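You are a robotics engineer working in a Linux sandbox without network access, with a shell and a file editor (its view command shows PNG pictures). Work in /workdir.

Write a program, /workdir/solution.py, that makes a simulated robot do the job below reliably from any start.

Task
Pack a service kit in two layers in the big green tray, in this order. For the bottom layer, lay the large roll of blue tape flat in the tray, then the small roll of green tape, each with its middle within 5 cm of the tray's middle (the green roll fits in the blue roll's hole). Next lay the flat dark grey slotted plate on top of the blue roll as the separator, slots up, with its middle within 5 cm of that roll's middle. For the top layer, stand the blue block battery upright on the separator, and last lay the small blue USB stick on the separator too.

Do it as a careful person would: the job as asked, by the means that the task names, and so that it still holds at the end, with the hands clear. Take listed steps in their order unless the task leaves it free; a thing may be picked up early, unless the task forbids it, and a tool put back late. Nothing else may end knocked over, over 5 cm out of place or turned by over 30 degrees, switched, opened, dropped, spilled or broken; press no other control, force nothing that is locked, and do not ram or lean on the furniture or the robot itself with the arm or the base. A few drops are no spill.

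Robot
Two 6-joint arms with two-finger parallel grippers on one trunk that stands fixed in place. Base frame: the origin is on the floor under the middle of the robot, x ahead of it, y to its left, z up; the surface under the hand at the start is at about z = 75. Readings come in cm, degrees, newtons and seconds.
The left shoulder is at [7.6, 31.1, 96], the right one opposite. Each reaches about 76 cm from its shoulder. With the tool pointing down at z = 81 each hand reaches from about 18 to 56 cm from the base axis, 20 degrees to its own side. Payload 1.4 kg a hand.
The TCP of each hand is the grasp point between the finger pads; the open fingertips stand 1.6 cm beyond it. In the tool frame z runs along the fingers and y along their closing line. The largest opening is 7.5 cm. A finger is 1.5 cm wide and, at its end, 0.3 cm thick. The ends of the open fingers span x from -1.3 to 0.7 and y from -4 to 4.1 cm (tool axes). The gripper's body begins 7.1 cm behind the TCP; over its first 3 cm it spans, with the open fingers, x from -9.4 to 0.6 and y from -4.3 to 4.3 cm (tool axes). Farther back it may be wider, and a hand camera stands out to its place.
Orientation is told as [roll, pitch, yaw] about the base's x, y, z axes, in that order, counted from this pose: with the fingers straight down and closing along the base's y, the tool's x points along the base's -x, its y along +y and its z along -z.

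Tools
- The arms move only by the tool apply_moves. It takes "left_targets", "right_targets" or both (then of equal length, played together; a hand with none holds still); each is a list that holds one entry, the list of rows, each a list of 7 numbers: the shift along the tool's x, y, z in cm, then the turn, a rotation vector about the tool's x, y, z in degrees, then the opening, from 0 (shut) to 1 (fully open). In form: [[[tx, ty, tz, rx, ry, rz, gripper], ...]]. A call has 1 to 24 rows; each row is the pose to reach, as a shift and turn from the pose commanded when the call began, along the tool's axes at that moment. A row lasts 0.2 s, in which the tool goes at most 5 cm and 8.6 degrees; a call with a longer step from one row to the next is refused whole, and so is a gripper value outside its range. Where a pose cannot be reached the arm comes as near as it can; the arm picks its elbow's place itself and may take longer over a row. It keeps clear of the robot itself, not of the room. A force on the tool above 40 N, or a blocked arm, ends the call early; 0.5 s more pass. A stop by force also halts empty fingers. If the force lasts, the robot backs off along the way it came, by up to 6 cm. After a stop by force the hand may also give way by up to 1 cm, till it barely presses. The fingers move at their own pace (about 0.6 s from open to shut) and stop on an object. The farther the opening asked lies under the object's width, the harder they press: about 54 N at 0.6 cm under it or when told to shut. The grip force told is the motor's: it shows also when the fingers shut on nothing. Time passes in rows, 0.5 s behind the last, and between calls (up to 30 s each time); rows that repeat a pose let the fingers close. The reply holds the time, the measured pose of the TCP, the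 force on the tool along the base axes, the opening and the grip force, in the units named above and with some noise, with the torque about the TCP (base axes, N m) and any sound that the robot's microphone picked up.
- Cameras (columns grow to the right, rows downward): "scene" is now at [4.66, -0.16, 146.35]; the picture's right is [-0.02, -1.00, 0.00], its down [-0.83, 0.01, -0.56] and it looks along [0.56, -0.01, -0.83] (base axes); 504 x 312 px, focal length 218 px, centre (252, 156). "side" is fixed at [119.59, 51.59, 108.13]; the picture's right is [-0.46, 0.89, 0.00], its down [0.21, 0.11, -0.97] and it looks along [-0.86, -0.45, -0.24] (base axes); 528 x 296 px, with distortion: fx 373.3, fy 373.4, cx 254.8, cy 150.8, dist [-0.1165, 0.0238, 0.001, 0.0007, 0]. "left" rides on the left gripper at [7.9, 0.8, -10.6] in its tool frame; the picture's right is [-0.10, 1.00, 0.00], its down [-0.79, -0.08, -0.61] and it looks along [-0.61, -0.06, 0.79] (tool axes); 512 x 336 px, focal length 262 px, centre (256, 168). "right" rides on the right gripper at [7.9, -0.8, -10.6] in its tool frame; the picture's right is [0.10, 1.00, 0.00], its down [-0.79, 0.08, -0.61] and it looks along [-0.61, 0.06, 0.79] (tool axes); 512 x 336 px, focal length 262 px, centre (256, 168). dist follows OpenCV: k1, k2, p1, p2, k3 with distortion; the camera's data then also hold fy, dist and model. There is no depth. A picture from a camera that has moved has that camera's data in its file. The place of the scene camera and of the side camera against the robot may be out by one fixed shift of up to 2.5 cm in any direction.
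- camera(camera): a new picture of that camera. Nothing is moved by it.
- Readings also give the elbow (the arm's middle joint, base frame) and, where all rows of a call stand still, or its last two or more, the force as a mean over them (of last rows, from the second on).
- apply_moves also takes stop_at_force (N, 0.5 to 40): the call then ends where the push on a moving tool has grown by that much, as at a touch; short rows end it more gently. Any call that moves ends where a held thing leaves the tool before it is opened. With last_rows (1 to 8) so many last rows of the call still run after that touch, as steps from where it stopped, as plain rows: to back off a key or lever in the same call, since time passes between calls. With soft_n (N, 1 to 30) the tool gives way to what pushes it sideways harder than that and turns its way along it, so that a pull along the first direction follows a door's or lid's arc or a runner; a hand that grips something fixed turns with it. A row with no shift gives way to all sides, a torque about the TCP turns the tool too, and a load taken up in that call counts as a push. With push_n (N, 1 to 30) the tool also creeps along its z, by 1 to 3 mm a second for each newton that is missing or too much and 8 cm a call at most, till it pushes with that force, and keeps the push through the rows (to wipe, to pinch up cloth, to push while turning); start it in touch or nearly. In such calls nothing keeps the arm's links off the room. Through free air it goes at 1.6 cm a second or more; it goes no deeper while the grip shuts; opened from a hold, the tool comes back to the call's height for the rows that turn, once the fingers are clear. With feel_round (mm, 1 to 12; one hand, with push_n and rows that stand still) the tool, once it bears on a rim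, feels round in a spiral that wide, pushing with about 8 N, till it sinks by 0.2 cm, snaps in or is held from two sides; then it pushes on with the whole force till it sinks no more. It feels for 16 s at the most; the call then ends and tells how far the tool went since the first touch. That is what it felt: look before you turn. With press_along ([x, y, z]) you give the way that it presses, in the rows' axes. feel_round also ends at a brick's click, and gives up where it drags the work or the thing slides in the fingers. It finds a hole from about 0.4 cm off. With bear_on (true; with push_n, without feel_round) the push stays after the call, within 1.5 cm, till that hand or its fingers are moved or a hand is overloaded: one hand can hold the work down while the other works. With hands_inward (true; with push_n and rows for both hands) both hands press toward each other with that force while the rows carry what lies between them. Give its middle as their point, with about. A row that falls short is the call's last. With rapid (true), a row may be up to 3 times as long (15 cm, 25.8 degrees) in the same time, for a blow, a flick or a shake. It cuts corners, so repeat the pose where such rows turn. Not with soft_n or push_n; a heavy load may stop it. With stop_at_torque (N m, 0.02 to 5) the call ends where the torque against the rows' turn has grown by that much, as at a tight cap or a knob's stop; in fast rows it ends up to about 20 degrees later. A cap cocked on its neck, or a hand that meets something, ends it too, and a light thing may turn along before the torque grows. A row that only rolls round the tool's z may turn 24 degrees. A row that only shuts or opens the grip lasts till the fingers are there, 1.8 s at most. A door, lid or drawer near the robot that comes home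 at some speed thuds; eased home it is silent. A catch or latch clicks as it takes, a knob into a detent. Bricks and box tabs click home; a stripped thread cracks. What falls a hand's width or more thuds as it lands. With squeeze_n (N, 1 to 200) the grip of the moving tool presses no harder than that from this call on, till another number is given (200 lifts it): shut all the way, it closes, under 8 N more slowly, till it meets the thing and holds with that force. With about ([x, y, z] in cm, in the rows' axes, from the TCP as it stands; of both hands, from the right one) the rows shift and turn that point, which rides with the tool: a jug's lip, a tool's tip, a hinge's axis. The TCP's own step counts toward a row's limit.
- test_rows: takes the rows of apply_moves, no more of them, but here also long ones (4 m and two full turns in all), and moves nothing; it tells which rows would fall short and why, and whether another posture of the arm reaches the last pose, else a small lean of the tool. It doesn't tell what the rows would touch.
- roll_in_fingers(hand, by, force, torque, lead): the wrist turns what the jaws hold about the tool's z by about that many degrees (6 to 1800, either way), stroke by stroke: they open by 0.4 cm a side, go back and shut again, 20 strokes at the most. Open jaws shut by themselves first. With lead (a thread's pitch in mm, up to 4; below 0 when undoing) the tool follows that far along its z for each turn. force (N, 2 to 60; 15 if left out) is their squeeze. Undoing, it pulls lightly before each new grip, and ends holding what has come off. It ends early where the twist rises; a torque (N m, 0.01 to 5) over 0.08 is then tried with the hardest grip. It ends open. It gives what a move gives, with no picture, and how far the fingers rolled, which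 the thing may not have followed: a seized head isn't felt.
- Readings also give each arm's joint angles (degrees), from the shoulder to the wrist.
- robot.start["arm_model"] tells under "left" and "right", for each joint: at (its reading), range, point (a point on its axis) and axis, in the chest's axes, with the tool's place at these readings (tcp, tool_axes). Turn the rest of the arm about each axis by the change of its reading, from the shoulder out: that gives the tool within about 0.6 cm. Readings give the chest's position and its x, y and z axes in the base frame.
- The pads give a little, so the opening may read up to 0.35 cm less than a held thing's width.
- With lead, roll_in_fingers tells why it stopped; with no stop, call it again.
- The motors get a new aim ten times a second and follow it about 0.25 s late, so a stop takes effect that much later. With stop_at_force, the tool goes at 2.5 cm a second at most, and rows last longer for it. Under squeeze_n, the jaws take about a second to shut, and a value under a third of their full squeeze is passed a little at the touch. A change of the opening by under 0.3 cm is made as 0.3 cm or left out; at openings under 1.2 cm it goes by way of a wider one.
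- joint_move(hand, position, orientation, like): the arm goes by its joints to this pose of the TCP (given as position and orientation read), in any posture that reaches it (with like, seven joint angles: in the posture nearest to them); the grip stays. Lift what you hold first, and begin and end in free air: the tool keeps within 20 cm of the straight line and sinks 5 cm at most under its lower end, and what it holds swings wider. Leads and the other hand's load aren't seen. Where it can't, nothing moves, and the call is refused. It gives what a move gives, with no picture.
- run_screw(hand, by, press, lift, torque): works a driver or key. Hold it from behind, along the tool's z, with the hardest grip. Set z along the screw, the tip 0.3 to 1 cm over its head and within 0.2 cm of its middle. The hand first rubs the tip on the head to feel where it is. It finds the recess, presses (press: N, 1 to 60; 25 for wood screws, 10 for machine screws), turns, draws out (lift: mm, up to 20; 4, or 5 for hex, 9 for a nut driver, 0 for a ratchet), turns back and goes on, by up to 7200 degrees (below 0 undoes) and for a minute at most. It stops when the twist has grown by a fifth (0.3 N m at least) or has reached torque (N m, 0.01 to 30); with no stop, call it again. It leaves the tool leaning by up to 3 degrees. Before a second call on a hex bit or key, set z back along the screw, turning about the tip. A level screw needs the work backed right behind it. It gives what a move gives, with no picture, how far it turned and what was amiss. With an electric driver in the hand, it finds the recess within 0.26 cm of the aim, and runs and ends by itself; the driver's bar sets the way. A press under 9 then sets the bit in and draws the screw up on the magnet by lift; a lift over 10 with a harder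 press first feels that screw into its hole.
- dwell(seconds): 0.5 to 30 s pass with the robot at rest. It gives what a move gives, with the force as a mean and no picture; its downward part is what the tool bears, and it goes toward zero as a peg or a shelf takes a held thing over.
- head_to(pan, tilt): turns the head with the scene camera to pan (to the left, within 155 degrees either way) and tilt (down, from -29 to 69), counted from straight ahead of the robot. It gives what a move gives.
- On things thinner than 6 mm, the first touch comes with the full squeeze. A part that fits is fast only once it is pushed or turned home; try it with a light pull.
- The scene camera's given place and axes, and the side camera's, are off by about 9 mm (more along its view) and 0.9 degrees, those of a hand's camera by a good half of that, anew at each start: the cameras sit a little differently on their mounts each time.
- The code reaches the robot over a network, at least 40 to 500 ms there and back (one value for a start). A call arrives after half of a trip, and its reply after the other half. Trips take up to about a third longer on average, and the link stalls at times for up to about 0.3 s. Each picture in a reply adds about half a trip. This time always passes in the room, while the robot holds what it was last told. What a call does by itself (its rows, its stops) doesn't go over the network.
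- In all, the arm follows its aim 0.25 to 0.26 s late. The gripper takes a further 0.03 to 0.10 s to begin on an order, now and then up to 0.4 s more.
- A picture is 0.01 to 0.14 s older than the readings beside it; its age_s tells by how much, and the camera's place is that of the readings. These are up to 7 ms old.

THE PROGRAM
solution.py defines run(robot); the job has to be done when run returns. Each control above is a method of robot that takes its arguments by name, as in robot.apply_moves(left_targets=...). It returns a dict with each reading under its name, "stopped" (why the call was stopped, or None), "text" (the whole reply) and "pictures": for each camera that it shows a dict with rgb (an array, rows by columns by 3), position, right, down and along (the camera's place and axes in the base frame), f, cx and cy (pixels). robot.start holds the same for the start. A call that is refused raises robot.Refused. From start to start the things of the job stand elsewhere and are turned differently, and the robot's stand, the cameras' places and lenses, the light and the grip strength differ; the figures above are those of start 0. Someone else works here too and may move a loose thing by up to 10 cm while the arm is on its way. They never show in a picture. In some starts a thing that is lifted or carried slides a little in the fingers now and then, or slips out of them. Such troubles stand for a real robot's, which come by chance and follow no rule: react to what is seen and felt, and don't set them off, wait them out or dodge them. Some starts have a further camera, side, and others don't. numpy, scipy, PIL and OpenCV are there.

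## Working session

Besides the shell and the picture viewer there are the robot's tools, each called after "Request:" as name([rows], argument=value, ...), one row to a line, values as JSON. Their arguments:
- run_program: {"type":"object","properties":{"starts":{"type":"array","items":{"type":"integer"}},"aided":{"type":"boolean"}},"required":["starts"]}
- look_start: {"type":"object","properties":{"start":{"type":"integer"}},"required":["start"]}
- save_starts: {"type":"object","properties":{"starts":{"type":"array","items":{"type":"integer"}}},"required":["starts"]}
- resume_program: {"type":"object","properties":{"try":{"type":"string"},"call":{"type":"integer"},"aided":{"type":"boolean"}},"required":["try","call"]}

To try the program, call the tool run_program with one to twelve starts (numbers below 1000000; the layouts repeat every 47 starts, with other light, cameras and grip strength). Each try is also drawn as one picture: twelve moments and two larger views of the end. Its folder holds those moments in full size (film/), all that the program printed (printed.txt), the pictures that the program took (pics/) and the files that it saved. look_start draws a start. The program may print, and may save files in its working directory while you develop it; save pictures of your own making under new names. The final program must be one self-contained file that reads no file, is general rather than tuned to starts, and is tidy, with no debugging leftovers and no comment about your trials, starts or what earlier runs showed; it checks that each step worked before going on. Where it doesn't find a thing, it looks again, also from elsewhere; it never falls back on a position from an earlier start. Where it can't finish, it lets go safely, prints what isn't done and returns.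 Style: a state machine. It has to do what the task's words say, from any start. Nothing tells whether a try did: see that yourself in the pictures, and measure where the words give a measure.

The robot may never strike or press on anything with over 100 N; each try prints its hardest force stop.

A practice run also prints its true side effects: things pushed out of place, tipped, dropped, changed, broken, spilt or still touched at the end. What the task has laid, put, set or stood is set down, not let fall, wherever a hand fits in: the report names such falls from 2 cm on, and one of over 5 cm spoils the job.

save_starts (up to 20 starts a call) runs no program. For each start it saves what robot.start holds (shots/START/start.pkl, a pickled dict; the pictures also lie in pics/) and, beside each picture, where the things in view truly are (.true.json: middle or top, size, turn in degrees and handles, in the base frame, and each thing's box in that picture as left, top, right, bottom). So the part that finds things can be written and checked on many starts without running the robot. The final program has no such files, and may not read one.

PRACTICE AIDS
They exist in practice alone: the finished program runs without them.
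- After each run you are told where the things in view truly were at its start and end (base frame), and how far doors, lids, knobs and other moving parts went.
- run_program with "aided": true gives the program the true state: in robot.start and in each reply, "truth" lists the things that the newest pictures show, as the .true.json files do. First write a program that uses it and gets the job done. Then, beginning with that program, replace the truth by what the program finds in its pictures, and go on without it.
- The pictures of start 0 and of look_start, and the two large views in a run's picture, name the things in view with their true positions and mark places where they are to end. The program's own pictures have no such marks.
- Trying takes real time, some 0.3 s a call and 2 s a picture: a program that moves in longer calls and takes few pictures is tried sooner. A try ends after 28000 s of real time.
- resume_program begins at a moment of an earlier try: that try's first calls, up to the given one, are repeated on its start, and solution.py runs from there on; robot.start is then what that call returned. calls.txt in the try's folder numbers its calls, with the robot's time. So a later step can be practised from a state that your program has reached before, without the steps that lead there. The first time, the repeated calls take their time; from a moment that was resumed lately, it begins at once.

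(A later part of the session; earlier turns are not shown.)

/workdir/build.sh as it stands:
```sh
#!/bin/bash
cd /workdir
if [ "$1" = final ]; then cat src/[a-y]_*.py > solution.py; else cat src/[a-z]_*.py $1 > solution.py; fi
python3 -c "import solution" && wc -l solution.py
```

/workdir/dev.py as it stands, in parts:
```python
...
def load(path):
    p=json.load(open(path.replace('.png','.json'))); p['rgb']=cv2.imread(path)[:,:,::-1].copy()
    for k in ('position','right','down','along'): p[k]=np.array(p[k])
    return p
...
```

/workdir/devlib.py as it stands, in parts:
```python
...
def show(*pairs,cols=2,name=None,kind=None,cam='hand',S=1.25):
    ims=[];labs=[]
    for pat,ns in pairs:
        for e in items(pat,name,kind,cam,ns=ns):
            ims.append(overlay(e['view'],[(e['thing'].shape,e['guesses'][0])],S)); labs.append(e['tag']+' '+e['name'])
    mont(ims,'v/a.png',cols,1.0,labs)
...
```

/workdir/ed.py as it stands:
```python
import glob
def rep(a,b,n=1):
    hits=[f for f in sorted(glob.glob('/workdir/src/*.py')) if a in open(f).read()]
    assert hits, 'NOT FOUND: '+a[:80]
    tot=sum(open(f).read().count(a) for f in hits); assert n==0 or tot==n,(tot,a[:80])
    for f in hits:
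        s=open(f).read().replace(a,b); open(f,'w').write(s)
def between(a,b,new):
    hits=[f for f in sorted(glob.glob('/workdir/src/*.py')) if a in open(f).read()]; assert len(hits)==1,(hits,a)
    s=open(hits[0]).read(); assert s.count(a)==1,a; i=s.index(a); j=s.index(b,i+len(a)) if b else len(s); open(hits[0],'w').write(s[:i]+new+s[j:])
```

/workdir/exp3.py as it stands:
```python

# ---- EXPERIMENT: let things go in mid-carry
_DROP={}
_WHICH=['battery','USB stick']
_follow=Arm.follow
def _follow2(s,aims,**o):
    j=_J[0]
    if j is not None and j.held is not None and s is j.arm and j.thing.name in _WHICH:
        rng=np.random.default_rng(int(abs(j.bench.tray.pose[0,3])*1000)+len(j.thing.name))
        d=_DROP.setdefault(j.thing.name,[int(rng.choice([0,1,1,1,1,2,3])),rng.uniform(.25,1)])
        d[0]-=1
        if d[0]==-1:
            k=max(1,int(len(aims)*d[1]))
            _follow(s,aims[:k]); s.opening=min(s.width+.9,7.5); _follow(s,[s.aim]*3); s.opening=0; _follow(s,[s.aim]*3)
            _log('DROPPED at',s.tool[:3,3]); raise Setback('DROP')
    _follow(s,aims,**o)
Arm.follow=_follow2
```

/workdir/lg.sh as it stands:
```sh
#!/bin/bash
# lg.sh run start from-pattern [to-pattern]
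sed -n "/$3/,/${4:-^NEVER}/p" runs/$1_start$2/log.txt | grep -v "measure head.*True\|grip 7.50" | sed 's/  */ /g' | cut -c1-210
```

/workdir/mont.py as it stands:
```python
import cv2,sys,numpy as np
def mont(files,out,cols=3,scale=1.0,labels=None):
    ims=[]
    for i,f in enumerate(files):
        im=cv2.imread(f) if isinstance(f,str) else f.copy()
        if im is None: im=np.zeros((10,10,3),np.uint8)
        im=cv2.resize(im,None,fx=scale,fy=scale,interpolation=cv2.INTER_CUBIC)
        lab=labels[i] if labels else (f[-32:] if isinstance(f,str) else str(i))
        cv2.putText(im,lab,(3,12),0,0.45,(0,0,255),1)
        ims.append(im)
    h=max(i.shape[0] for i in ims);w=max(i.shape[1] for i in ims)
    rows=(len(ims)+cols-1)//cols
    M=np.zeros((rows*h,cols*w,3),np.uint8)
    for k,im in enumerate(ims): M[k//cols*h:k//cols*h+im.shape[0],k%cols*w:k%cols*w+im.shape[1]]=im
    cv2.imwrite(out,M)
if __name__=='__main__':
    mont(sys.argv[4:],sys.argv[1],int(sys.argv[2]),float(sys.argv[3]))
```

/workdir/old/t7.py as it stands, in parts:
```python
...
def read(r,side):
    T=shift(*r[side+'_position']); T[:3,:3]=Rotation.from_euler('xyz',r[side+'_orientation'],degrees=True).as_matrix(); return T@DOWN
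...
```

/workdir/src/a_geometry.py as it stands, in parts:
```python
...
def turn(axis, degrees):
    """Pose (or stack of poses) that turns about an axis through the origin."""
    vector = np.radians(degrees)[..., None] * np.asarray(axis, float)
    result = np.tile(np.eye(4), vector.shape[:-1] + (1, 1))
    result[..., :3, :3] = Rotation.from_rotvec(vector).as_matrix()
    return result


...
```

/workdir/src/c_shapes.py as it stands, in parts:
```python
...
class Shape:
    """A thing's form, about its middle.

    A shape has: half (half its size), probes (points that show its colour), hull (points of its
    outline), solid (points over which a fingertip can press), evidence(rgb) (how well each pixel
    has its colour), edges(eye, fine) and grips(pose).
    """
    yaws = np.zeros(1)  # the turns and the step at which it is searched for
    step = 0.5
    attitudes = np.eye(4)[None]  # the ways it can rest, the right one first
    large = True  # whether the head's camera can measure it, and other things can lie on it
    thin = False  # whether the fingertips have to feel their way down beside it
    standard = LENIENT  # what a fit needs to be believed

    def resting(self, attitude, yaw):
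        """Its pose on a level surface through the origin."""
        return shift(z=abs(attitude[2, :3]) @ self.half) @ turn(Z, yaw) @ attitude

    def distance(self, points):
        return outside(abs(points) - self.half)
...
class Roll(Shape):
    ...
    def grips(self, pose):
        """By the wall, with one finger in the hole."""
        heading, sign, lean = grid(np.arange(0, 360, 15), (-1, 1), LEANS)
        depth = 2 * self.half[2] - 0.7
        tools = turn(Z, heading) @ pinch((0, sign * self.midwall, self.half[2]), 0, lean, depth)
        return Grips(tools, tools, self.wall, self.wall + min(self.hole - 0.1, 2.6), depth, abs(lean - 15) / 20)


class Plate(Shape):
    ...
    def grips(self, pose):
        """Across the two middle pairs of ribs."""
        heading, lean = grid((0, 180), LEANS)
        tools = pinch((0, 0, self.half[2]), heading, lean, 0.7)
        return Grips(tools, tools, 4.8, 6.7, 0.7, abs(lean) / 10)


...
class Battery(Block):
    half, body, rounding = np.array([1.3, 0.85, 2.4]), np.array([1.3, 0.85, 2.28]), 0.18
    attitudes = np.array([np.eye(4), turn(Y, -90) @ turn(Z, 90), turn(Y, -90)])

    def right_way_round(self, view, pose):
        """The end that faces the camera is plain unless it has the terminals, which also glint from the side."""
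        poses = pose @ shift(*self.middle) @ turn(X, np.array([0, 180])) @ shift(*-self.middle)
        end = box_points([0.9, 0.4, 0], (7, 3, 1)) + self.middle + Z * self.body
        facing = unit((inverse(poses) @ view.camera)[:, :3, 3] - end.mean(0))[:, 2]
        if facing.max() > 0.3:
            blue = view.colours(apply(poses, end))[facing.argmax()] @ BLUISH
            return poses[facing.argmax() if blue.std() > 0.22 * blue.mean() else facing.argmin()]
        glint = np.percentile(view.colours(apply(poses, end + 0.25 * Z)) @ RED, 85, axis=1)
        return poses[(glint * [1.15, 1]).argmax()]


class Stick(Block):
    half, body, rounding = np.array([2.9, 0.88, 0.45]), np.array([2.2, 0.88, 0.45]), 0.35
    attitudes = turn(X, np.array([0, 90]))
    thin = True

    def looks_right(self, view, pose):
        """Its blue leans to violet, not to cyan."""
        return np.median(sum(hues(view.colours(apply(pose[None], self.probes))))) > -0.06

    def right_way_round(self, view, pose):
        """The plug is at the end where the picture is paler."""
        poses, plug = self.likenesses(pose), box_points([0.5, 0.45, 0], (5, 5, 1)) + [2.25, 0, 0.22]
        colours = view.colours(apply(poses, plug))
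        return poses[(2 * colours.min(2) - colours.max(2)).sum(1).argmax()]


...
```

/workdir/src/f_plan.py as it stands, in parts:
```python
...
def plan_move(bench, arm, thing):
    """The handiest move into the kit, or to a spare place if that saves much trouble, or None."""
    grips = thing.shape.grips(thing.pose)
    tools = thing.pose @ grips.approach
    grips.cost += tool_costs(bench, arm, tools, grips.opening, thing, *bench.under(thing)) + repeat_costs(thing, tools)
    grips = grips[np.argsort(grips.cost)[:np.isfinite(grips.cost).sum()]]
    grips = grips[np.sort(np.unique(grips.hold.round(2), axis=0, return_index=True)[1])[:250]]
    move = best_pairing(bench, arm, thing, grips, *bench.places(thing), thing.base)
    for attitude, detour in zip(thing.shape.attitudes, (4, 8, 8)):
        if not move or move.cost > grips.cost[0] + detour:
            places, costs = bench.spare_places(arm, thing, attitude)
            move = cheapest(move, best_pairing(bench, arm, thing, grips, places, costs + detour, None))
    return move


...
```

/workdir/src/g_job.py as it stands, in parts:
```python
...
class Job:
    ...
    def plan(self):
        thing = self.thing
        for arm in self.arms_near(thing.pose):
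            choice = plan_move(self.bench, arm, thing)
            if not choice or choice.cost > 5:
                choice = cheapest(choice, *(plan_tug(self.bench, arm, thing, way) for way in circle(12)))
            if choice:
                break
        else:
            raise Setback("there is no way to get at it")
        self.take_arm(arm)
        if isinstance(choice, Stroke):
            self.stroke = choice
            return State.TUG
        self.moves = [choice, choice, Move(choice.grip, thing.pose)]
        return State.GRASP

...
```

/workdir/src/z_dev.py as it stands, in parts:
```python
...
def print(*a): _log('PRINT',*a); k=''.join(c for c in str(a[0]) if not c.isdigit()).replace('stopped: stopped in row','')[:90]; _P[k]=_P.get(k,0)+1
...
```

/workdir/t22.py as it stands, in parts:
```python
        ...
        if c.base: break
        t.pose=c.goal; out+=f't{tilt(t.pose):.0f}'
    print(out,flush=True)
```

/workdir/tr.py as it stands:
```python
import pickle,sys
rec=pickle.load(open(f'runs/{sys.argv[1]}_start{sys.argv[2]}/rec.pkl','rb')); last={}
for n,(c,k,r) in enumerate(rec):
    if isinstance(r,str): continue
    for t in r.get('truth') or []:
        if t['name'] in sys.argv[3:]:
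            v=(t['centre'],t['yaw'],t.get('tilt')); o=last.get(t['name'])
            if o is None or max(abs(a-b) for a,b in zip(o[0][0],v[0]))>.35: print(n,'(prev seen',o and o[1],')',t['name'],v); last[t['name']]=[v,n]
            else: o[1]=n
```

```bash
cd /workdir && python3 - <<'EOF'
from ed import *
rep('''    attitudes = np.eye(4)[None]  # the ways it can rest, the right one first
''','''    attitudes = np.eye(4)[None]  # the ways it can rest, the right one first
    stopovers = attitudes  # the ways it may be set down to be gripped anew
''')
rep('''    attitudes = np.array([np.eye(4), turn(Y, -90)''','''    attitudes = stopovers = np.array([np.eye(4), turn(Y, -90)''')
rep('''    attitudes = turn(X, np.array([0, 90]))
''','''    attitudes, stopovers = turn(X, np.array([0, 90])), turn(X, np.array([0, 25, -25]))
''')
rep('''zip(thing.shape.attitudes, (4, 8, 8)):
        if not move or move.cost > grips.cost[0] + detour:
''','''zip(thing.shape.stopovers, np.array([4, 8, 8]) + 6 * thing.set_down):
        if not move or move.cost > grips.cost[0] + detour:
''')
rep('''            if not choice or choice.cost > 5:''','''            if not choice or choice.cost > (12 if thing.set_down else 5):''')
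EOF
sed -i "s/t.pose=c.goal; out/t.pose=b.below(t,c.goal); t.set_down=True; out/" t22.py
(python3 t22.py 3 1 26 > /tmp/a.txt & python3 t22.py 4 2 22 > /tmp/b.txt; wait; cat /tmp/a.txt /tmp/b.txt | grep "relay\|NONE"); sed -i "s/_WHICH=.*/_WHICH=['battery','USB stick']/" exp3.py; ./build.sh exp3.py
```

```text
17 att1 z78.9 wall 10.3 r59: relayr 11.7 (room 3.1)t90 MOVEr 7.1 (room 19.4)
9 att2 z75.4 wall 3.1 r51: tugr 18.8 relayr 14.4 (room 0.7)t90 tugr 7.9 MOVEr 5.3 (room 8.1)
14 att2 z75.0 wall 5.2 r49: relayr 11.0 (room 1.6)t90 tugr 7.8 MOVEr 5.2 (room 10.3)
4 att1 z78.9 wall 10.5 r57: relayr 8.9 (room 5.6)t90 relayr 14.6 (room 19.4)t90 relayr 14.6 (room 19.4)t90 relayr 14.6 (room 19.4)t90 relayr 14.6 (room 19.4)t90
21 att1 z75.4 wall 2.1 r53: relayr 21.0 (room 0.3)t90 MOVEr 5.8 (room 16.6)
24 att2 z75.4 wall 2.5 r51: relayr 14.6 (room 0.7)t90 tugr 7.7 MOVEr 5.1 (room 5.4)
9 att1 z75.0 wall 0.3 r60: NONE
18 att1 z78.9 wall 9.5 r56: NONE
1 att1 z75.0 wall 6.3 r67: NONE
1641 solution.py
```

Request:
run_program(starts=[34,35,54,55,57,58,59,60], aided=true)

```text
start 34: the program ran to its end; ended at 1805 s after 946 calls; force stops 0; side effects: block battery tipped; usb stick was dropped, not set down; usb stick was let fall 9 cm into its place; picture: runs/014_start34/film.png
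truly, at the start (base frame, cm): masking tape middle [56.1, 41.8, 76.2], turned -116.0 degrees; pass crate top [45.1, 11.0, 75.4], turned 20.0 degrees; insulating tape middle [33.6, 42.7, 75.9], turned 125.0 degrees; memory tray middle [38.8, -31.0, 75.5], turned -155.0 degrees; block battery middle [53.4, -20.9, 77.4], turned -87.0 degrees; usb stick middle [63.9, -13.9, 75.4], turned -133.0 degrees; pass tray middle [45.1, 11.0, 78.5], turned 20.0 degrees; bench brush middle [60.0, -33.0, 76.7], turned -90.0 degrees
truly, at the end (base frame, cm): masking tape middle [43.4, 9.5, 76.6], turned -155.0 degrees; pass crate top [45.1, 11.0, 75.4], turned 20.0 degrees; insulating tape middle [43.1, 9.4, 76.3], turned 73.0 degrees; memory tray middle [43.8, 8.8, 78.4], turned -151.0 degrees; block battery middle [44.2, 5.9, 80.3], turned -61.0 degrees; usb stick middle [54.3, 1.7, 75.8], turned -143.0 degrees; bench brush middle [60.0, -33.0, 76.7], turned -90.0 degrees; lot book middle [60.5, -47.0, 75.3], turned -90.0 degrees; pass tray middle [45.1, 11.0, 78.5], turned 20.0 degrees
truly, parts that move: parts scale tare button slides from 0 (shut) to 2 (open) mm: -0 at the start, -0 to -0 on the way, -0 at the end
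1x slotted plate, grasp: it is no longer where it was | 1x battery, carry: DROP | 1x USB stick, carry: DROP | 4x USB stick, plan: there is no way to get at it | 2x USB stick, inspect: it is not to be found | 1x USB stick, tug: the right hand is held up | 1x USB stick, tug: it is no longer where it was | 1x Not done: the USB stick is not packed.

start 35: the program ran to its end; ended at 631 s after 341 calls; force stops 0; side effects: usb stick was dropped, not set down; usb stick was let fall 6 cm into its place; picture: runs/014_start35/film.png
truly, at the start (base frame, cm): masking tape middle [55.1, 39.3, 76.2], turned -168.0 degrees; pass crate top [51.1, 6.8, 75.4], turned 2.0 degrees; insulating tape middle [41.1, 43.5, 75.9], turned 150.0 degrees; memory tray middle [38.0, -36.4, 75.5], turned 136.0 degrees; block battery middle [51.6, -16.5, 77.4], turned 150.0 degrees; usb stick middle [63.5, -18.7, 75.4], turned 108.0 degrees; pass tray middle [51.1, 6.8, 78.5], turned 2.0 degrees; bench brush middle [60.0, -38.0, 76.7], turned -90.0 degrees
truly, at the end (base frame, cm): masking tape middle [49.2, 5.4, 76.6], turned 150.0 degrees; pass crate top [51.1, 6.8, 75.4], turned 2.0 degrees; insulating tape middle [48.7, 5.3, 76.3], turned 100.0 degrees; memory tray middle [48.7, 5.3, 78.4], turned -121.0 degrees; block battery middle [51.7, 7.0, 81.3], turned -63.0 degrees; usb stick middle [47.5, 4.0, 79.4], turned 125.0 degrees; bench brush middle [60.0, -38.0, 76.7], turned -90.0 degrees; lot book middle [60.5, -52.0, 75.3], turned -90.0 degrees
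truly, parts that move: parts scale tare button slides from 0 (shut) to 2 (open) mm: -0 at the start, -0 to -0 on the way, -0 at the end
1x battery, carry: DROP | 1x battery, tug: it is no longer where it was | 1x battery, tug: the right arm: it does not follow its aim | 1x battery, survey: the right arm: it does not follow its aim | 1x USB stick, carry: DROP

start 54: the program ran to its end; ended at 720 s after 403 calls; force stops 0; side effects: none; picture: runs/014_start54/film.png
truly, at the start (base frame, cm): masking tape middle [52.0, 32.2, 76.2], turned -136.0 degrees; pass crate top [45.8, 0.6, 75.4], turned 179.0 degrees; insulating tape middle [33.2, 24.4, 75.9], turned -38.0 degrees; memory tray middle [38.4, -36.7, 75.5], turned 135.0 degrees; block battery middle [56.4, -23.0, 77.4], turned -100.0 degrees; usb stick middle [59.9, -22.6, 75.4], turned -88.0 degrees; pass tray middle [45.8, 0.6, 78.5], turned 179.0 degrees; bench brush middle [60.0, -43.0, 76.7], turned -90.0 degrees
truly, at the end (base frame, cm): masking tape middle [45.9, 0.6, 76.6], turned 178.0 degrees; pass crate top [45.8, 0.6, 75.4], turned 179.0 degrees; insulating tape middle [45.6, 0.3, 76.3], turned -69.0 degrees; memory tray middle [46.4, 0.2, 78.4], turned -137.0 degrees; block battery middle [48.3, 4.0, 81.3], turned 45.0 degrees; usb stick middle [59.9, -22.6, 75.4], turned -88.0 degrees; bench brush middle [60.0, -43.0, 76.7], turned -90.0 degrees
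1x battery, carry: DROP | 7x battery, grasp: it is no longer where it was | 2x battery, tug: it is no longer where it was | 1x battery, verify: it is not seen to lie as it should | 1x Not done: the USB stick is not packed.

start 55: the program ran to its end; ended at 425 s after 266 calls; force stops 0; side effects: none; picture: runs/014_start55/film.png
truly, at the start (base frame, cm): masking tape middle [59.1, 33.4, 76.2], turned -179.0 degrees; pass crate top [57.2, 7.2, 75.4], turned -1.0 degrees; insulating tape middle [36.4, 29.7, 75.9], turned 51.0 degrees; memory tray middle [48.3, -27.8, 75.5], turned -108.0 degrees; block battery middle [51.4, -13.2, 77.4], turned -94.0 degrees; usb stick middle [65.2, -22.3, 75.4], turned -95.0 degrees; pass tray middle [57.2, 7.2, 78.5], turned -1.0 degrees; bench brush middle [65.0, -33.0, 76.7], turned -90.0 degrees
truly, at the end (base frame, cm): masking tape middle [55.0, 5.7, 76.6], turned 134.0 degrees; pass crate top [57.2, 7.2, 75.4], turned -1.0 degrees; insulating tape middle [54.7, 5.3, 76.3], turned 31.0 degrees; memory tray middle [55.9, 5.4, 78.4], turned -127.0 degrees; block battery middle [55.3, 7.7, 81.3], turned -128.0 degrees; usb stick middle [52.2, 5.3, 79.4], turned -32.0 degrees
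1x green roll, grasp: it is no longer where it was | 1x battery, set_down: DROP | 1x USB stick, carry: DROP

start 57: the program ran to its end; ended at 726 s after 409 calls; force stops 1, the hardest at 40 N; side effects: none; picture: runs/014_start57/film.png
truly, at the start (base frame, cm): masking tape middle [53.0, 44.4, 76.2], turned 49.0 degrees; pass crate top [46.5, 1.9, 75.4], turned 169.0 degrees; insulating tape middle [39.6, 26.9, 75.9], turned -68.0 degrees; memory tray middle [46.2, -30.8, 75.5], turned -179.0 degrees; block battery middle [55.1, -25.6, 77.4], turned -64.0 degrees; usb stick middle [63.3, -25.5, 75.4], turned 119.0 degrees; pass tray middle [46.5, 1.9, 78.5], turned 169.0 degrees; bench brush middle [60.0, -38.0, 76.7], turned -90.0 degrees
truly, at the end (base frame, cm): masking tape middle [44.9, 1.3, 76.6], turned 23.0 degrees; pass crate top [46.5, 1.9, 75.4], turned 169.0 degrees; insulating tape middle [44.6, 1.1, 76.3], turned -95.0 degrees; memory tray middle [45.0, 1.8, 78.4], turned -149.0 degrees; block battery middle [48.9, 1.7, 81.3], turned 92.0 degrees; usb stick middle [44.7, -1.8, 79.4], turned 117.0 degrees; bench brush middle [60.0, -38.0, 76.7], turned -90.0 degrees; lot book middle [60.5, -52.0, 75.3], turned -90.0 degrees
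truly, parts that move: parts scale tare button slides from 0 (shut) to 2 (open) mm: -0 at the start, -0 to -0 on the way, -0 at the end
1x blue roll, grasp: it is no longer where it was | 1x battery, carry: DROP | 2x battery, tug: it is no longer where it was | 1x battery, grasp: the right arm: stopped in row  (right hand): the force on the tool passed  | 1x battery, set_down: the right arm does not reach there | 2x battery, carry: the right arm does not reach there | 1x battery, grasp: it is no longer where it was | 1x USB stick, carry: DROP

start 58: the program ran to its end; ended at 415 s after 253 calls; force stops 0; side effects: none; picture: runs/014_start58/film.png
truly, at the start (base frame, cm): masking tape middle [55.1, 35.9, 76.2], turned 166.0 degrees; pass crate top [41.5, 5.8, 75.4], turned -96.0 degrees; insulating tape middle [39.7, 32.0, 75.9], turned -178.0 degrees; memory tray middle [31.9, -29.9, 75.5], turned 130.0 degrees; block battery middle [54.2, -20.0, 77.4], turned 164.0 degrees; usb stick middle [62.5, -19.0, 75.4], turned -152.0 degrees; bench brush middle [55.0, -38.0, 76.7], turned -90.0 degrees; pass tray middle [41.5, 5.8, 78.5], turned -96.0 degrees; lot book middle [55.5, -52.0, 75.3], turned -90.0 degrees; flux cleaner wick pot middle [74.0, -25.0, 79.9], turned 180.0 degrees
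truly, at the end (base frame, cm): masking tape middle [41.5, 5.3, 76.6], turned 114.0 degrees; pass crate top [41.5, 5.8, 75.4], turned -96.0 degrees; insulating tape middle [41.3, 5.1, 76.3], turned 130.0 degrees; memory tray middle [41.9, 4.7, 78.4], turned -140.0 degrees; block battery middle [43.1, 8.1, 81.3], turned 131.0 degrees; usb stick middle [40.1, 2.3, 79.4], turned -73.0 degrees; bench brush middle [55.0, -38.0, 76.7], turned -90.0 degrees; lot book middle [55.5, -52.0, 75.3], turned -90.0 degrees
truly, parts that move: parts scale tare button slides from 0 (shut) to 2 (open) mm: -0 at the start, -0 to -0 on the way, -0 at the end
1x battery, carry: DROP | 1x USB stick, carry: DROP

start 59: the program ran to its end; ended at 2878 s after 1536 calls; force stops 0; side effects: block battery tipped; usb stick was dropped, not set down; usb stick was let fall 7 cm into its place; picture: runs/014_start59/film.png
truly, at the start (base frame, cm): masking tape middle [50.9, 41.3, 76.2], turned 109.0 degrees; pass crate top [44.9, 10.2, 75.4], turned 1.0 degrees; insulating tape middle [32.9, 42.5, 75.9], turned 84.0 degrees; memory tray middle [34.8, -21.3, 75.5], turned 97.0 degrees; block battery middle [46.2, -10.9, 77.4], turned -105.0 degrees; usb stick middle [56.7, -20.0, 75.4], turned -42.0 degrees; pass tray middle [44.9, 10.2, 78.5], turned 1.0 degrees; bench brush middle [55.0, -38.0, 76.7], turned -90.0 degrees
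truly, at the end (base frame, cm): masking tape middle [43.0, 8.4, 76.6], turned 66.0 degrees; pass crate top [44.8, 9.9, 75.4], turned 1.0 degrees; insulating tape middle [42.7, 8.1, 76.3], turned 25.0 degrees; memory tray middle [43.1, 7.8, 78.5], turned 0.0 degrees; block battery middle [41.4, -3.7, 76.7], turned 68.0 degrees; usb stick middle [52.3, -1.9, 75.8], turned 29.0 degrees; bench brush middle [55.0, -38.0, 76.7], turned -90.0 degrees; lot book middle [55.5, -52.0, 75.3], turned -90.0 degrees; pass tray middle [44.8, 9.9, 78.5], turned 1.0 degrees
truly, parts that move: parts scale tare button slides from 0 (shut) to 2 (open) mm: -0 at the start, -0 to -0 on the way, -0 at the end
1x battery, carry: DROP | 1x USB stick, carry: DROP | 1x USB stick, tug: it is no longer where it was | 1x slotted plate, plan: there is no way to get at it | 1x USB stick, tug: the fingers do not get down to it | 1x USB stick, grasp: the fingers did not get hold of it | 3x battery, inspect: it is not to be found | 1x battery, tug: it is no longer where it was | 1x Not done: the battery is not packed. | 1x Not done: the USB stick is not packed.

start 60: the program ran to its end; ended at 456 s after 290 calls; force stops 0; side effects: none; picture: runs/014_start60/film.png
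truly, at the start (base frame, cm): masking tape middle [54.0, 33.3, 76.2], turned 72.0 degrees; pass crate top [45.8, -1.1, 75.4], turned -94.0 degrees; insulating tape middle [32.7, 33.4, 75.9], turned 16.0 degrees; memory tray middle [29.9, -42.0, 75.5], turned 161.0 degrees; block battery middle [46.1, -27.7, 77.4], turned -49.0 degrees; usb stick middle [61.8, -32.2, 75.4], turned -49.0 degrees; pass tray middle [45.8, -1.1, 78.5], turned -94.0 degrees; bench brush middle [55.0, -43.0, 76.7], turned -90.0 degrees
truly, at the end (base frame, cm): masking tape middle [46.2, -1.5, 76.6], turned 24.0 degrees; pass crate top [45.8, -1.1, 75.4], turned -94.0 degrees; insulating tape middle [45.8, -1.6, 76.3], turned -29.0 degrees; memory tray middle [46.1, -1.5, 78.4], turned -143.0 degrees; block battery middle [47.6, 1.8, 81.3], turned -53.0 degrees; usb stick middle [44.9, -3.5, 79.4], turned -30.0 degrees; bench brush middle [55.0, -43.0, 76.7], turned -90.0 degrees; lot book middle [55.5, -57.0, 75.3], turned -90.0 degrees
1x battery, set_down: DROP | 1x USB stick, carry: DROP | 1x USB stick, grasp: it is no longer where it was | 1x USB stick, tug: it is no longer where it was
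```

```bash
cd /workdir && for s in 35 55 57 58 60; do echo "== $s"; n=$(grep "USB stick, carry: DROP" runs/014_start$s/log.txt | grep -o "^\[[0-9]*" | tr -d '['); python3 tr.py 014 $s 'usb stick' | sed 's/(prev.*usb stick//' | awk -v n=$n '$1>=n-3' | tr '\n' ' ' | cut -c1-520; echo; ./lg.sh 014 $s "USB stick, carry: DROP" | grep "plan \|PRINT\|touch\|tug" | cut -c1-120; done
```

```text
== 35
282  ([63.2, -19.0, 86.8], 108.0, 4) 283  ([46.0, 6.8, 86.4], 130.0, 5) 284  ([45.9, 6.8, 79.4], 130.0, 0) 308  ([45.6, 6.5, 86.8], 130.0, 2) 309  ([47.9, 3.5, 87.0], 130.0, 2) 310  ([48.0, 3.5, 82.7], 130.0, 2) 313  ([47.9, 3.8, 81.0], 126.0, 1) 315  ([47.7, 3.8, 80.2], 125.0, 1) 333  ([47.8, 4.1, 79.4], 125.0, 0) 

[285] PRINT USB stick, carry: DROP
[294] plan right cost 2.18 lean 20.00 w 5.80 open 7.50 skew 0.00 q [42.68 59.54 54.07 46.23 90.86 3.1 ] [38.31 58.33 56.
[306] touch [ 0.26 -0.28 -0.23 0.09 0.07 -0.58]
[332] touch [ 0.26 -0.87 0.06 0.1 0.06 0.69]
== 55
216  ([51.7, 5.2, 85.7], -40.0, 1) 217  ([51.8, 5.4, 82.9], -40.0, 0) 218  ([51.8, 5.4, 79.4], -40.0, 0) 241  ([52.2, 5.6, 79.5], -39.0, 4) 242  ([52.0, 5.4, 85.7], -40.0, 4) 243  ([51.6, 5.1, 85.8], -39.0, 4) 244  ([51.8, 5.3, 82.7], -39.0, 4) 247  ([51.5, 5.5, 80.2], -33.0, 4) 248  ([52.0, 5.5, 80.4], -33.0, 3) 251  ([52.3, 5.4, 80.0], -32.0, 2) 258  ([52.2, 5.3, 79.4], -32.0, 0) 

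[219] PRINT USB stick, carry: DROP
[228] plan right cost 2.37 lean 30.00 w 5.80 open 7.50 skew 0.00 q [ 35.99 58.6 58.59 33.5 82.35 -10.11] [ 36.39 58.53 5
[240] touch [ 0.14 -0.57 -0.19 0.16 0.12 -0.21]
[257] touch [ 0.37 -0.22 0.1 0.08 0.05 0.34]
== 57
340  ([45.0, -2.5, 86.0], 124.0, 2) 341  ([45.1, -2.4, 83.5], 124.0, 2) 342  ([45.2, -2.4, 79.4], 124.0, 0) 371  ([45.1, -2.6, 86.8], 123.0, 1) 372  ([45.1, -2.5, 87.3], 124.0, 1) 373  ([45.2, -2.4, 83.0], 124.0, 0) 376  ([44.9, -2.2, 80.2], 124.0, 2) 381  ([45.5, -1.7, 80.1], 124.0, 1) 393  ([45.3, -1.3, 79.4], 123.0, 0) 394  ([44.7, -1.8, 79.4], 117.0, 0) 

[343] PRINT USB stick, carry: DROP
[351] plan right cost 1.61 lean 15.00 w 5.80 open 7.50 skew 0.00 q [35.03 49.54 72.5 44.52 90.63 -1.26] [35.3 49.55 72.4
[369] touch [ 0.21 -0.16 -0.11 0.08 0.03 -1.12]
[392] touch [ 0.7 -1.81 0.1 0.35 0.16 1.04]
== 58
198  ([62.3, -19.2, 79.5], -164.0, 2) 199  ([62.2, -19.1, 75.4], -164.0, 0) 223  ([62.1, -19.3, 85.9], -164.0, 1) 224  ([40.6, 1.2, 85.9], -74.0, 1) 225  ([40.8, 1.3, 82.7], -74.0, 1) 228  ([40.0, 2.7, 80.3], -72.0, 5) 231  ([40.2, 2.3, 80.0], -73.0, 5) 241  ([40.4, 2.4, 79.5], -73.0, 5) 

[200] PRINT USB stick, carry: DROP
[208] plan right cost 3.83 lean 30.00 w 1.76 open 4.36 skew 0.00 q [ 9.98 65.17 55.9 30.89 86.78 -3.85] [ 37.77 46.48 80
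[221] touch [-0.06 -0.04 -0.09 0.04 0.03 -0.09]
[243] touch [ 0.68 -0.22 0.04 0.11 0.11 0.37]
== 60
196  ([60.4, -32.1, 85.5], -49.0, 2) 197  ([53.4, -11.1, 86.7], -37.0, 2) 198  ([55.3, -13.4, 75.8], -37.0, 180) 245  ([53.6, -15.3, 75.8], -29.0, 180) 246  ([53.1, -15.9, 75.8], -22.0, 180) 267  ([52.9, -16.5, 75.9], -22.0, 180) 268  ([52.4, -16.6, 85.7], -22.0, 179) 269  ([44.4, -4.0, 85.8], -30.0, 179) 270  ([44.6, -3.9, 82.7], -30.0, 178) 273  ([44.8, -3.9, 80.0], -30.0, 179) 277  ([45.4, -3.5, 80.1], -30.0, 179) 278  ([45.0, -3.6, 79.6], -29.0, 180) 

[199] PRINT USB stick, carry: DROP
[206] plan right cost 5.04 lean 15.00 w 1.76 open 4.36 skew 0.00 q [17.79 64.35 52.43 56.13 99.44 57.97] [ 33.82 48.45 7
[210] PRINT USB stick, grasp: it is no longer where it was
[217] tug cost 5.34 [ 56.55 -12.73 77.33] [-4.76 -2.75 0. ] lean 15.00 [ 19.65 65.06 51.33 50.37 82.94 -42.19]
[221] PRINT USB stick, tug: it is no longer where it was
[228] tug cost 5.66 [ 56.15 -12.57 77.29] [-4.76 -2.75 0. ] lean 20.00 [ 20.72 61.41 59.03 41.62 92.13 -12.65]
[244] touch [-0.01 -0.17 0.25 -0. 0.05 -0.44]
[252] plan right cost 2.61 lean 10.00 w 1.76 open 4.36 skew 0.00 q [14.1 58.88 63.68 50.87 92.89 39.85] [32.03 50.69 70.
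[266] touch [ 0. -0.5 -0.32 0.12 0.03 -0.08]
[281] touch [-0.1 -0.02 0.08 -0.05 0.06 0.31]
```

```bash
cd /workdir && python3 - <<'EOF'
import pickle,glob
for d in sorted(glob.glob('runs/0*')):
    try: rec=pickle.load(open(d+'/rec.pkl','rb'))
    except Exception: continue
    for n,(c,k,r) in enumerate(rec):
        if not isinstance(r,str) and 'left the tool' in str(r.get('stopped')):
            side='left' if 'left_targets' in k else 'right'
            print(d,n,side,r[side+'_position'],[ (t['name'][:6],t['centre'],t.get('tilt')) for t in r.get('truth') or [] if abs(t['centre'][0]-r[side+'_position'][0])+abs(t['centre'][1]-r[side+'_position'][1])<9 ] if all('centre' in t for t in r.get('truth') or []) else [(t['name'][:6],t.get('centre'),t.get('tilt')) for t in r['truth'] if t['name'][:3] in ('mas','ins','mem')])
EOF
./lg.sh 014 54 "battery, carry: DROP" | grep "plan \|PRINT\|battery True\|tug\|confirm" | cut -c1-150 | head -24
```

```text
runs/008_start11 95 right [31.54, -29.83, 82.69] [('maskin', [40.9, 6.0, 76.6], 0), ('insula', [40.7, 6.0, 76.3], 0), ('memory', [31.0, -29.9, 75.5], 0)]
runs/012_start24 112 right [40.76, 0.76, 81.51] [('maskin', [40.8, 0.5, 76.6], 0), ('insula', [40.4, 0.3, 76.3], 0), ('memory', [41.5, -0.6, 78.4], 0)]
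runs/012_start29 15 left [55.66, 30.02, 84.16] [('maskin', [55.0, 34.5, 76.2], 0), ('insula', [35.6, 31.8, 75.9], 0), ('memory', [40.3, -37.4, 75.5], 0)]
runs/013_start48 57 left [39.32, 31.23, 85.25] [('maskin', [47.7, -2.4, 76.6], 0), ('insula', [37.9, 26.7, 75.9], 0), ('memory', [38.4, -44.3, 75.5], 0)]
runs/013_start55 117 right [47.88, -28.38, 82.79] [('maskin', [55.7, 5.4, 76.6], 0), ('insula', [55.9, 5.9, 76.3], 0), ('memory', [47.4, -27.8, 75.5], 0)]
[155] PRINT battery, carry: DROP
[162] measure hand battery True 0.98/1.0/0.78/0 [57.42 -9.23 76.7 ] yaw 110 tilt 90 ERR [0.12 0.47 0. ] yaw 25 truetilt 90
[162] plan right cost 13.46 lean 25.00 w 1.70 open 4.30 skew 0.00 q [ 23.48 65.86 50.68 42.19 103.78 31.44] [ 0.03 32.79 115.23 6.78 90.03 -0.23] plac
[166] confirm battery False 0.94/1.0/1.00/1 [57.03 -9.39 76.7 ] yaw -57 tilt 90 ERR [-0.27 0.31 0. ] yaw -142 truetilt 90
[166] PRINT battery, grasp: it is no longer where it was
[173] measure hand battery True 0.97/1.0/0.78/0 [57.15 -9.48 76.7 ] yaw 171 tilt 90 ERR [-0.15 0.22 0. ] yaw 86 truetilt 90
[173] plan right cost 12.84 lean 25.00 w 1.70 open 4.30 skew 0.00 q [ 23.24 65.15 51.44 42.19 104.02 32.13] [ 0.04 32.72 114.51 7.5 90.09 -0.02] place
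[177] confirm battery False 0.97/1.0/1.00/1 [57.22 -9.32 76.7 ] yaw 72 tilt 90 ERR [-0.08 0.38 0. ] yaw -13 truetilt 90
[177] PRINT battery, grasp: it is no longer where it was
[184] measure hand battery True 1.00/1.0/0.78/0 [57.38 -9.3 76.7 ] yaw -122 tilt 90 ERR [0.08 0.4 0. ] yaw 153 truetilt 90
[184] plan right cost 15.96 lean 25.00 w 1.70 open 6.11 skew 24.00 q [ 25.17 71.07 39.01 57.09 112.1 57.42] [ 0.31 31.04 117.54 6.55 90.67 -0.23] plac
[188] confirm battery False 0.82/1.0/0.85/0 [56.89 -9.26 76.7 ] yaw -145 tilt 90 ERR [-0.41 0.44 0. ] yaw 130 truetilt 90
[188] PRINT battery, grasp: it is no longer where it was
[195] measure hand battery True 0.77/1.0/0.75/0 [57.44 -9.05 76.7 ] yaw -84 tilt 90 ERR [ 0.14 0.65 -0. ] yaw -169 truetilt 90
[195] plan right cost 16.48 lean 25.00 w 1.70 open 4.30 skew 0.00 q [ 23.78 66.88 48.34 44.02 104.72 32.56] [ 0.27 32.8 114.85 7.42 90.7 0.11] place [
[199] confirm battery False 0.97/1.0/1.00/0 [57. -9.32 76.7 ] yaw -73 tilt 90 ERR [-0.3 0.38 0. ] yaw -158 truetilt 90
[199] PRINT battery, grasp: it is no longer where it was
[206] measure hand battery True 0.98/1.0/0.80/0 [57.38 -9.38 76.7 ] yaw -165 tilt 90 ERR [0.08 0.32 0. ] yaw 110 truetilt 90
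[206] tug cost 16.99 [ 54.26 -10.99 77.24] [4.76 2.75 0. ] lean 25.00 [ 24.2 51.98 78.75 24.28 91.38 -27.89]
[210] confirm battery False 0.90/0.3/0.28/0 [56.94 -9.38 76.7 ] yaw -169 tilt 90 ERR [-0.36 0.32 0. ] yaw 106 truetilt 90
[210] PRINT battery, tug: it is no longer where it was
[217] measure hand battery True 0.94/1.0/0.78/0 [57.32 -9.36 76.7 ] yaw -167 tilt 90 ERR [0.02 0.34 0. ] yaw 108 truetilt 90
[217] tug cost 16.83 [ 54.47 -11.13 77.29] [4.76 2.75 0. ] lean 20.00 [ 22.38 54.84 71.59 35.83 80.74 -58. ]
[221] confirm battery True none [57.32 -9.36 76.7 ] yaw -167 tilt 90 ERR [0.02 0.34 0. ] yaw 108 truetilt 90
```

```bash
cd /workdir && ./lg.sh 014 34 "USB stick, carry: DROP" | grep "plan \|PRINT\|stick True\|tug\|confirm" | cut -c1-150 | head -12; ./lg.sh 014 59 "USB stick, carry: DROP" | grep "plan \|PRINT\|stick True\|tug\|confirm\|touch" | cut -c1-150 | head -10; ./lg.sh 014 57 "battery, carry: DROP" "PLAN USB"| grep "plan \|PRINT\|battery True\|tug\|confirm\|touch" | cut -c1-175 | head -18;  ./lg.sh 014 35 "battery, carry: DROP" "PLAN USB"| grep "plan \|PRINT\|battery True\|tug\|confirm\|touch" | cut -c1-175 | head -12; python3 tr.py 014 34 'block battery' | tail -1; python3 tr.py 014 59 'block battery' | tail -2; python3 - <<'EOF'
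exec(open('devlib.py').read())
show(('014_start54',[162,166,173]),cols=3,S=1)
EOF
```

```text
[242] PRINT USB stick, carry: DROP
[263] measure hand USB stick True 0.93/1.0/0.77/0 [53.57 1.42 77.47] yaw -145 tilt 70 ERR [-0.73 -0.28 1.67] yaw -2 truetilt 0
[263] PRINT USB stick, plan: there is no way to get at it
[268] measure hand USB stick True 0.88/1.0/0.79/0 [53.34 1.24 77.78] yaw -147 tilt 59 ERR [-0.96 -0.46 1.98] yaw -4 truetilt 0
[268] PRINT USB stick, plan: there is no way to get at it
[273] measure hand USB stick True 0.81/1.0/0.87/0 [54.62 2.57 76.93] yaw 40 tilt 118 ERR [0.32 0.87 1.13] yaw -177 truetilt 0
[273] PRINT USB stick, plan: there is no way to get at it
[301] measure hand USB stick True 0.86/1.0/0.94/0 [54.87 1.32 76.17] yaw -148 tilt 100 ERR [ 0.57 -0.38 0.37] yaw -5 truetilt 0
[310] measure hand USB stick True 0.93/1.0/0.94/0 [54.6 1.37 76.59] yaw -150 tilt 102 ERR [ 0.3 -0.33 0.79] yaw -7 truetilt 0
[332] measure hand USB stick True 0.98/1.0/0.97/0 [54.68 1.15 75.85] yaw -140 tilt 0 ERR [ 0.38 -0.55 0.05] yaw 3 truetilt 0
[338] measure hand USB stick True 1.00/1.0/0.99/0 [54.9 1.35 75.85] yaw -140 tilt 0 ERR [ 0.6 -0.35 0.05] yaw 3 truetilt 0
[344] measure hand USB stick True 0.86/1.0/0.82/0 [54.77 1.54 75.85] yaw -142 tilt 0 ERR [ 0.47 -0.16 0.05] yaw 1 truetilt 0
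[231] PRINT USB stick, carry: DROP
[238] measure hand USB stick True 1.00/1.0/0.94/0 [54.82 0.47 75.85] yaw 50 tilt 0 ERR [0.42 0.37 0.05] yaw 0 truetilt 0
[241] measure hand USB stick True 1.00/1.0/0.92/0 [54.82 0.59 75.85] yaw 50 tilt 0 ERR [0.42 0.49 0.05] yaw -0 truetilt 0
[241] tug cost 8.77 [56.04 3.64 77.18] [-2.75 -4.76 0. ] lean 30.00 [ 37.38 67.9 51.84 31.91 90.91 -56.1 ]
[245] confirm USB stick True 0.76/1.0/0.53/0 [54.68 0.59 75.85] yaw 50 tilt 0 ERR [0.28 0.49 0.05] yaw -0 truetilt 0
[254] touch [ 0.62 -0.92 -0.12 0.26 0.21 -0.12]
[263] measure hand USB stick True 0.83/1.0/0.80/0 [51.35 -1.68 75.85] yaw 31 tilt 0 ERR [0.35 0.42 0.05] yaw -0 truetilt 0
[263] tug cost 11.97 [47.38 -2.23 77.36] [5.5 0. 0. ] lean 10.00 [ 37.2 56.24 69.16 46.34 86.68 -70.39]
[267] confirm USB stick True none [51.35 -1.68 75.85] yaw 31 tilt 0 ERR [0.35 0.42 0.05] yaw -0 truetilt 0
[277] touch [-0.01 -1.15 0.2 0.26 0.08 0.31]
[156] PRINT battery, carry: DROP
[163] measure hand battery True 1.00/1.0/0.87/0 [ 53.85 -11.65 77.8 ] yaw 26 tilt 0 ERR [-0.05 0.25 0. ] yaw -2 truetilt 0
[163] tug cost 8.29 [ 51.2 -12.6 77.24] [4.76 2.75 0. ] lean 25.00 [ 30.89 55.93 74.6 36.57 111.52 -39.66]
[167] confirm battery False 0.80/0.3/0.23/0 [55.18 -9.9 76.25] yaw 112 tilt 90 ERR [ 1.28 2. -1.55] yaw 84 truetilt 0
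[167] PRINT battery, tug: it is no longer where it was
[174] measure hand battery True 1.00/1.0/0.86/0 [ 53.97 -11.68 77.8 ] yaw 25 tilt 0 ERR [0.07 0.22 0. ] yaw -3 truetilt 0
[174] plan right cost 9.12 lean 35.00 w 2.60 open 4.20 skew 12.00 q [ 27.31 63.03 53.38 58.89 125.32 75.9 ] [39.76 45.35 81.5 20.28 90.38 -2.89] place [3. 1.75 2.9 ]
[178] confirm battery True 0.97/1.0/0.98/0 [ 54.01 -11.76 77.8 ] yaw 34 tilt 0 ERR [0.11 0.14 0. ] yaw 6 truetilt 0
[179] PRINT battery, grasp: the right arm: stopped in row 4 (right hand): the force on the tool passed its limit at 40 N (the readings are from after the stop); the commanded 
[186] measure hand battery True 0.97/1.0/0.88/0 [ 53.87 -11.71 77.8 ] yaw 26 tilt 0 ERR [-0.03 0.19 0. ] yaw -2 truetilt 0
[186] tug cost 9.61 [ 51.22 -12.66 77.24] [4.76 2.75 0. ] lean 25.00 [ 30.81 55.66 75.2 35.96 111.41 -39.13]
[190] confirm battery False 0.95/0.3/0.22/0 [55.04 -8.75 77.48] yaw -95 tilt 71 ERR [ 1.14 3.15 -0.32] yaw -123 truetilt 0
[190] PRINT battery, tug: it is no longer where it was
[209] measure hand battery True 0.87/1.0/0.88/0 [ 53.86 -11.68 77.8 ] yaw 27 tilt 0 ERR [-0.04 0.22 0. ] yaw -1 truetilt 0
[209] tug cost 10.25 [ 51.1 -12.58 77.18] [4.76 2.75 0. ] lean 30.00 [ 30.07 54.23 77.55 31.41 115.53 -11.02]
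[213] confirm battery True none [ 53.86 -11.68 77.8 ] yaw 27 tilt 0 ERR [-0.04 0.22 0. ] yaw -1 truetilt 0
[224] touch [ 0.64 -2.04 0.08 0.2 0.17 -0.12]
[232] measure hand battery True 1.00/1.0/0.88/0 [ 56.61 -11.52 77.8 ] yaw 13 tilt 0 ERR [0.01 0.28 0. ] yaw -2 truetilt 0
[141] PRINT battery, carry: DROP
[150] measure hand battery True 1.00/1.0/0.68/1 [54.05 6.14 79.75] yaw -105 tilt 90 ERR [ 0.05 0.14 -0.05] yaw -1 truetilt 90
[153] measure hand battery True 1.00/1.0/0.79/0 [54.14 6.25 79.75] yaw -107 tilt 90 ERR [ 0.14 0.25 -0.05] yaw -3 truetilt 90
[153] plan right cost 12.63 lean 42.50 w 2.60 open 6.14 skew 12.00 q [ 42.92 63.99 51.5 32.94 119.78 38.02] [ 0.06 27.02 136.76 -26.12 89.94 -0.78] place [ 46. -30. 75.85]
[157] confirm battery True 1.00/1.0/0.80/1 [53.85 6.25 79.75] yaw -105 tilt 90 ERR [-0.15 0.25 -0.05] yaw -1 truetilt 90
[180] touch [-0.01 -0.14 0.23 -0.04 -0. -0.34]
[187] measure hand battery True 1.00/1.0/0.64/1 [ 45.93 -29.96 75.85] yaw -90 tilt 90 ERR [-0.17 -0.06 -0.05] yaw -0 truetilt 90
[192] measure hand battery True 1.00/1.0/0.68/0 [ 46.05 -29.9 75.85] yaw -90 tilt 90 ERR [-0.05 -0. -0.05] yaw -0 truetilt 90
[192] tug cost 7.52 [ 49.53 -29.9 76.98] [-5.5 0. 0. ] lean 0.00 [ 0.35 58.08 66.78 55.1 90.48 -0.44]
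[196] confirm battery False 1.00/1.0/0.66/0 [ 45.79 -29.96 75.85] yaw -90 tilt 90 ERR [-0.31 -0.06 -0.05] yaw -0 truetilt 90
[196] PRINT battery, tug: it is no longer where it was
[203] measure hand battery True 1.00/1.0/0.89/0 [ 45.87 -29.92 75.85] yaw -90 tilt 90 ERR [-0.23 -0.02 -0.05] yaw -0 truetilt 90
931 (prev seen 930 ) block battery ([44.2, 5.9, 80.3], -61.0, 121)
353 (prev seen 352 ) block battery ([39.8, -3.5, 76.7], -72.0, 90)
411 (prev seen 410 ) block battery ([41.3, -3.5, 76.7], 72.0, 90)
```

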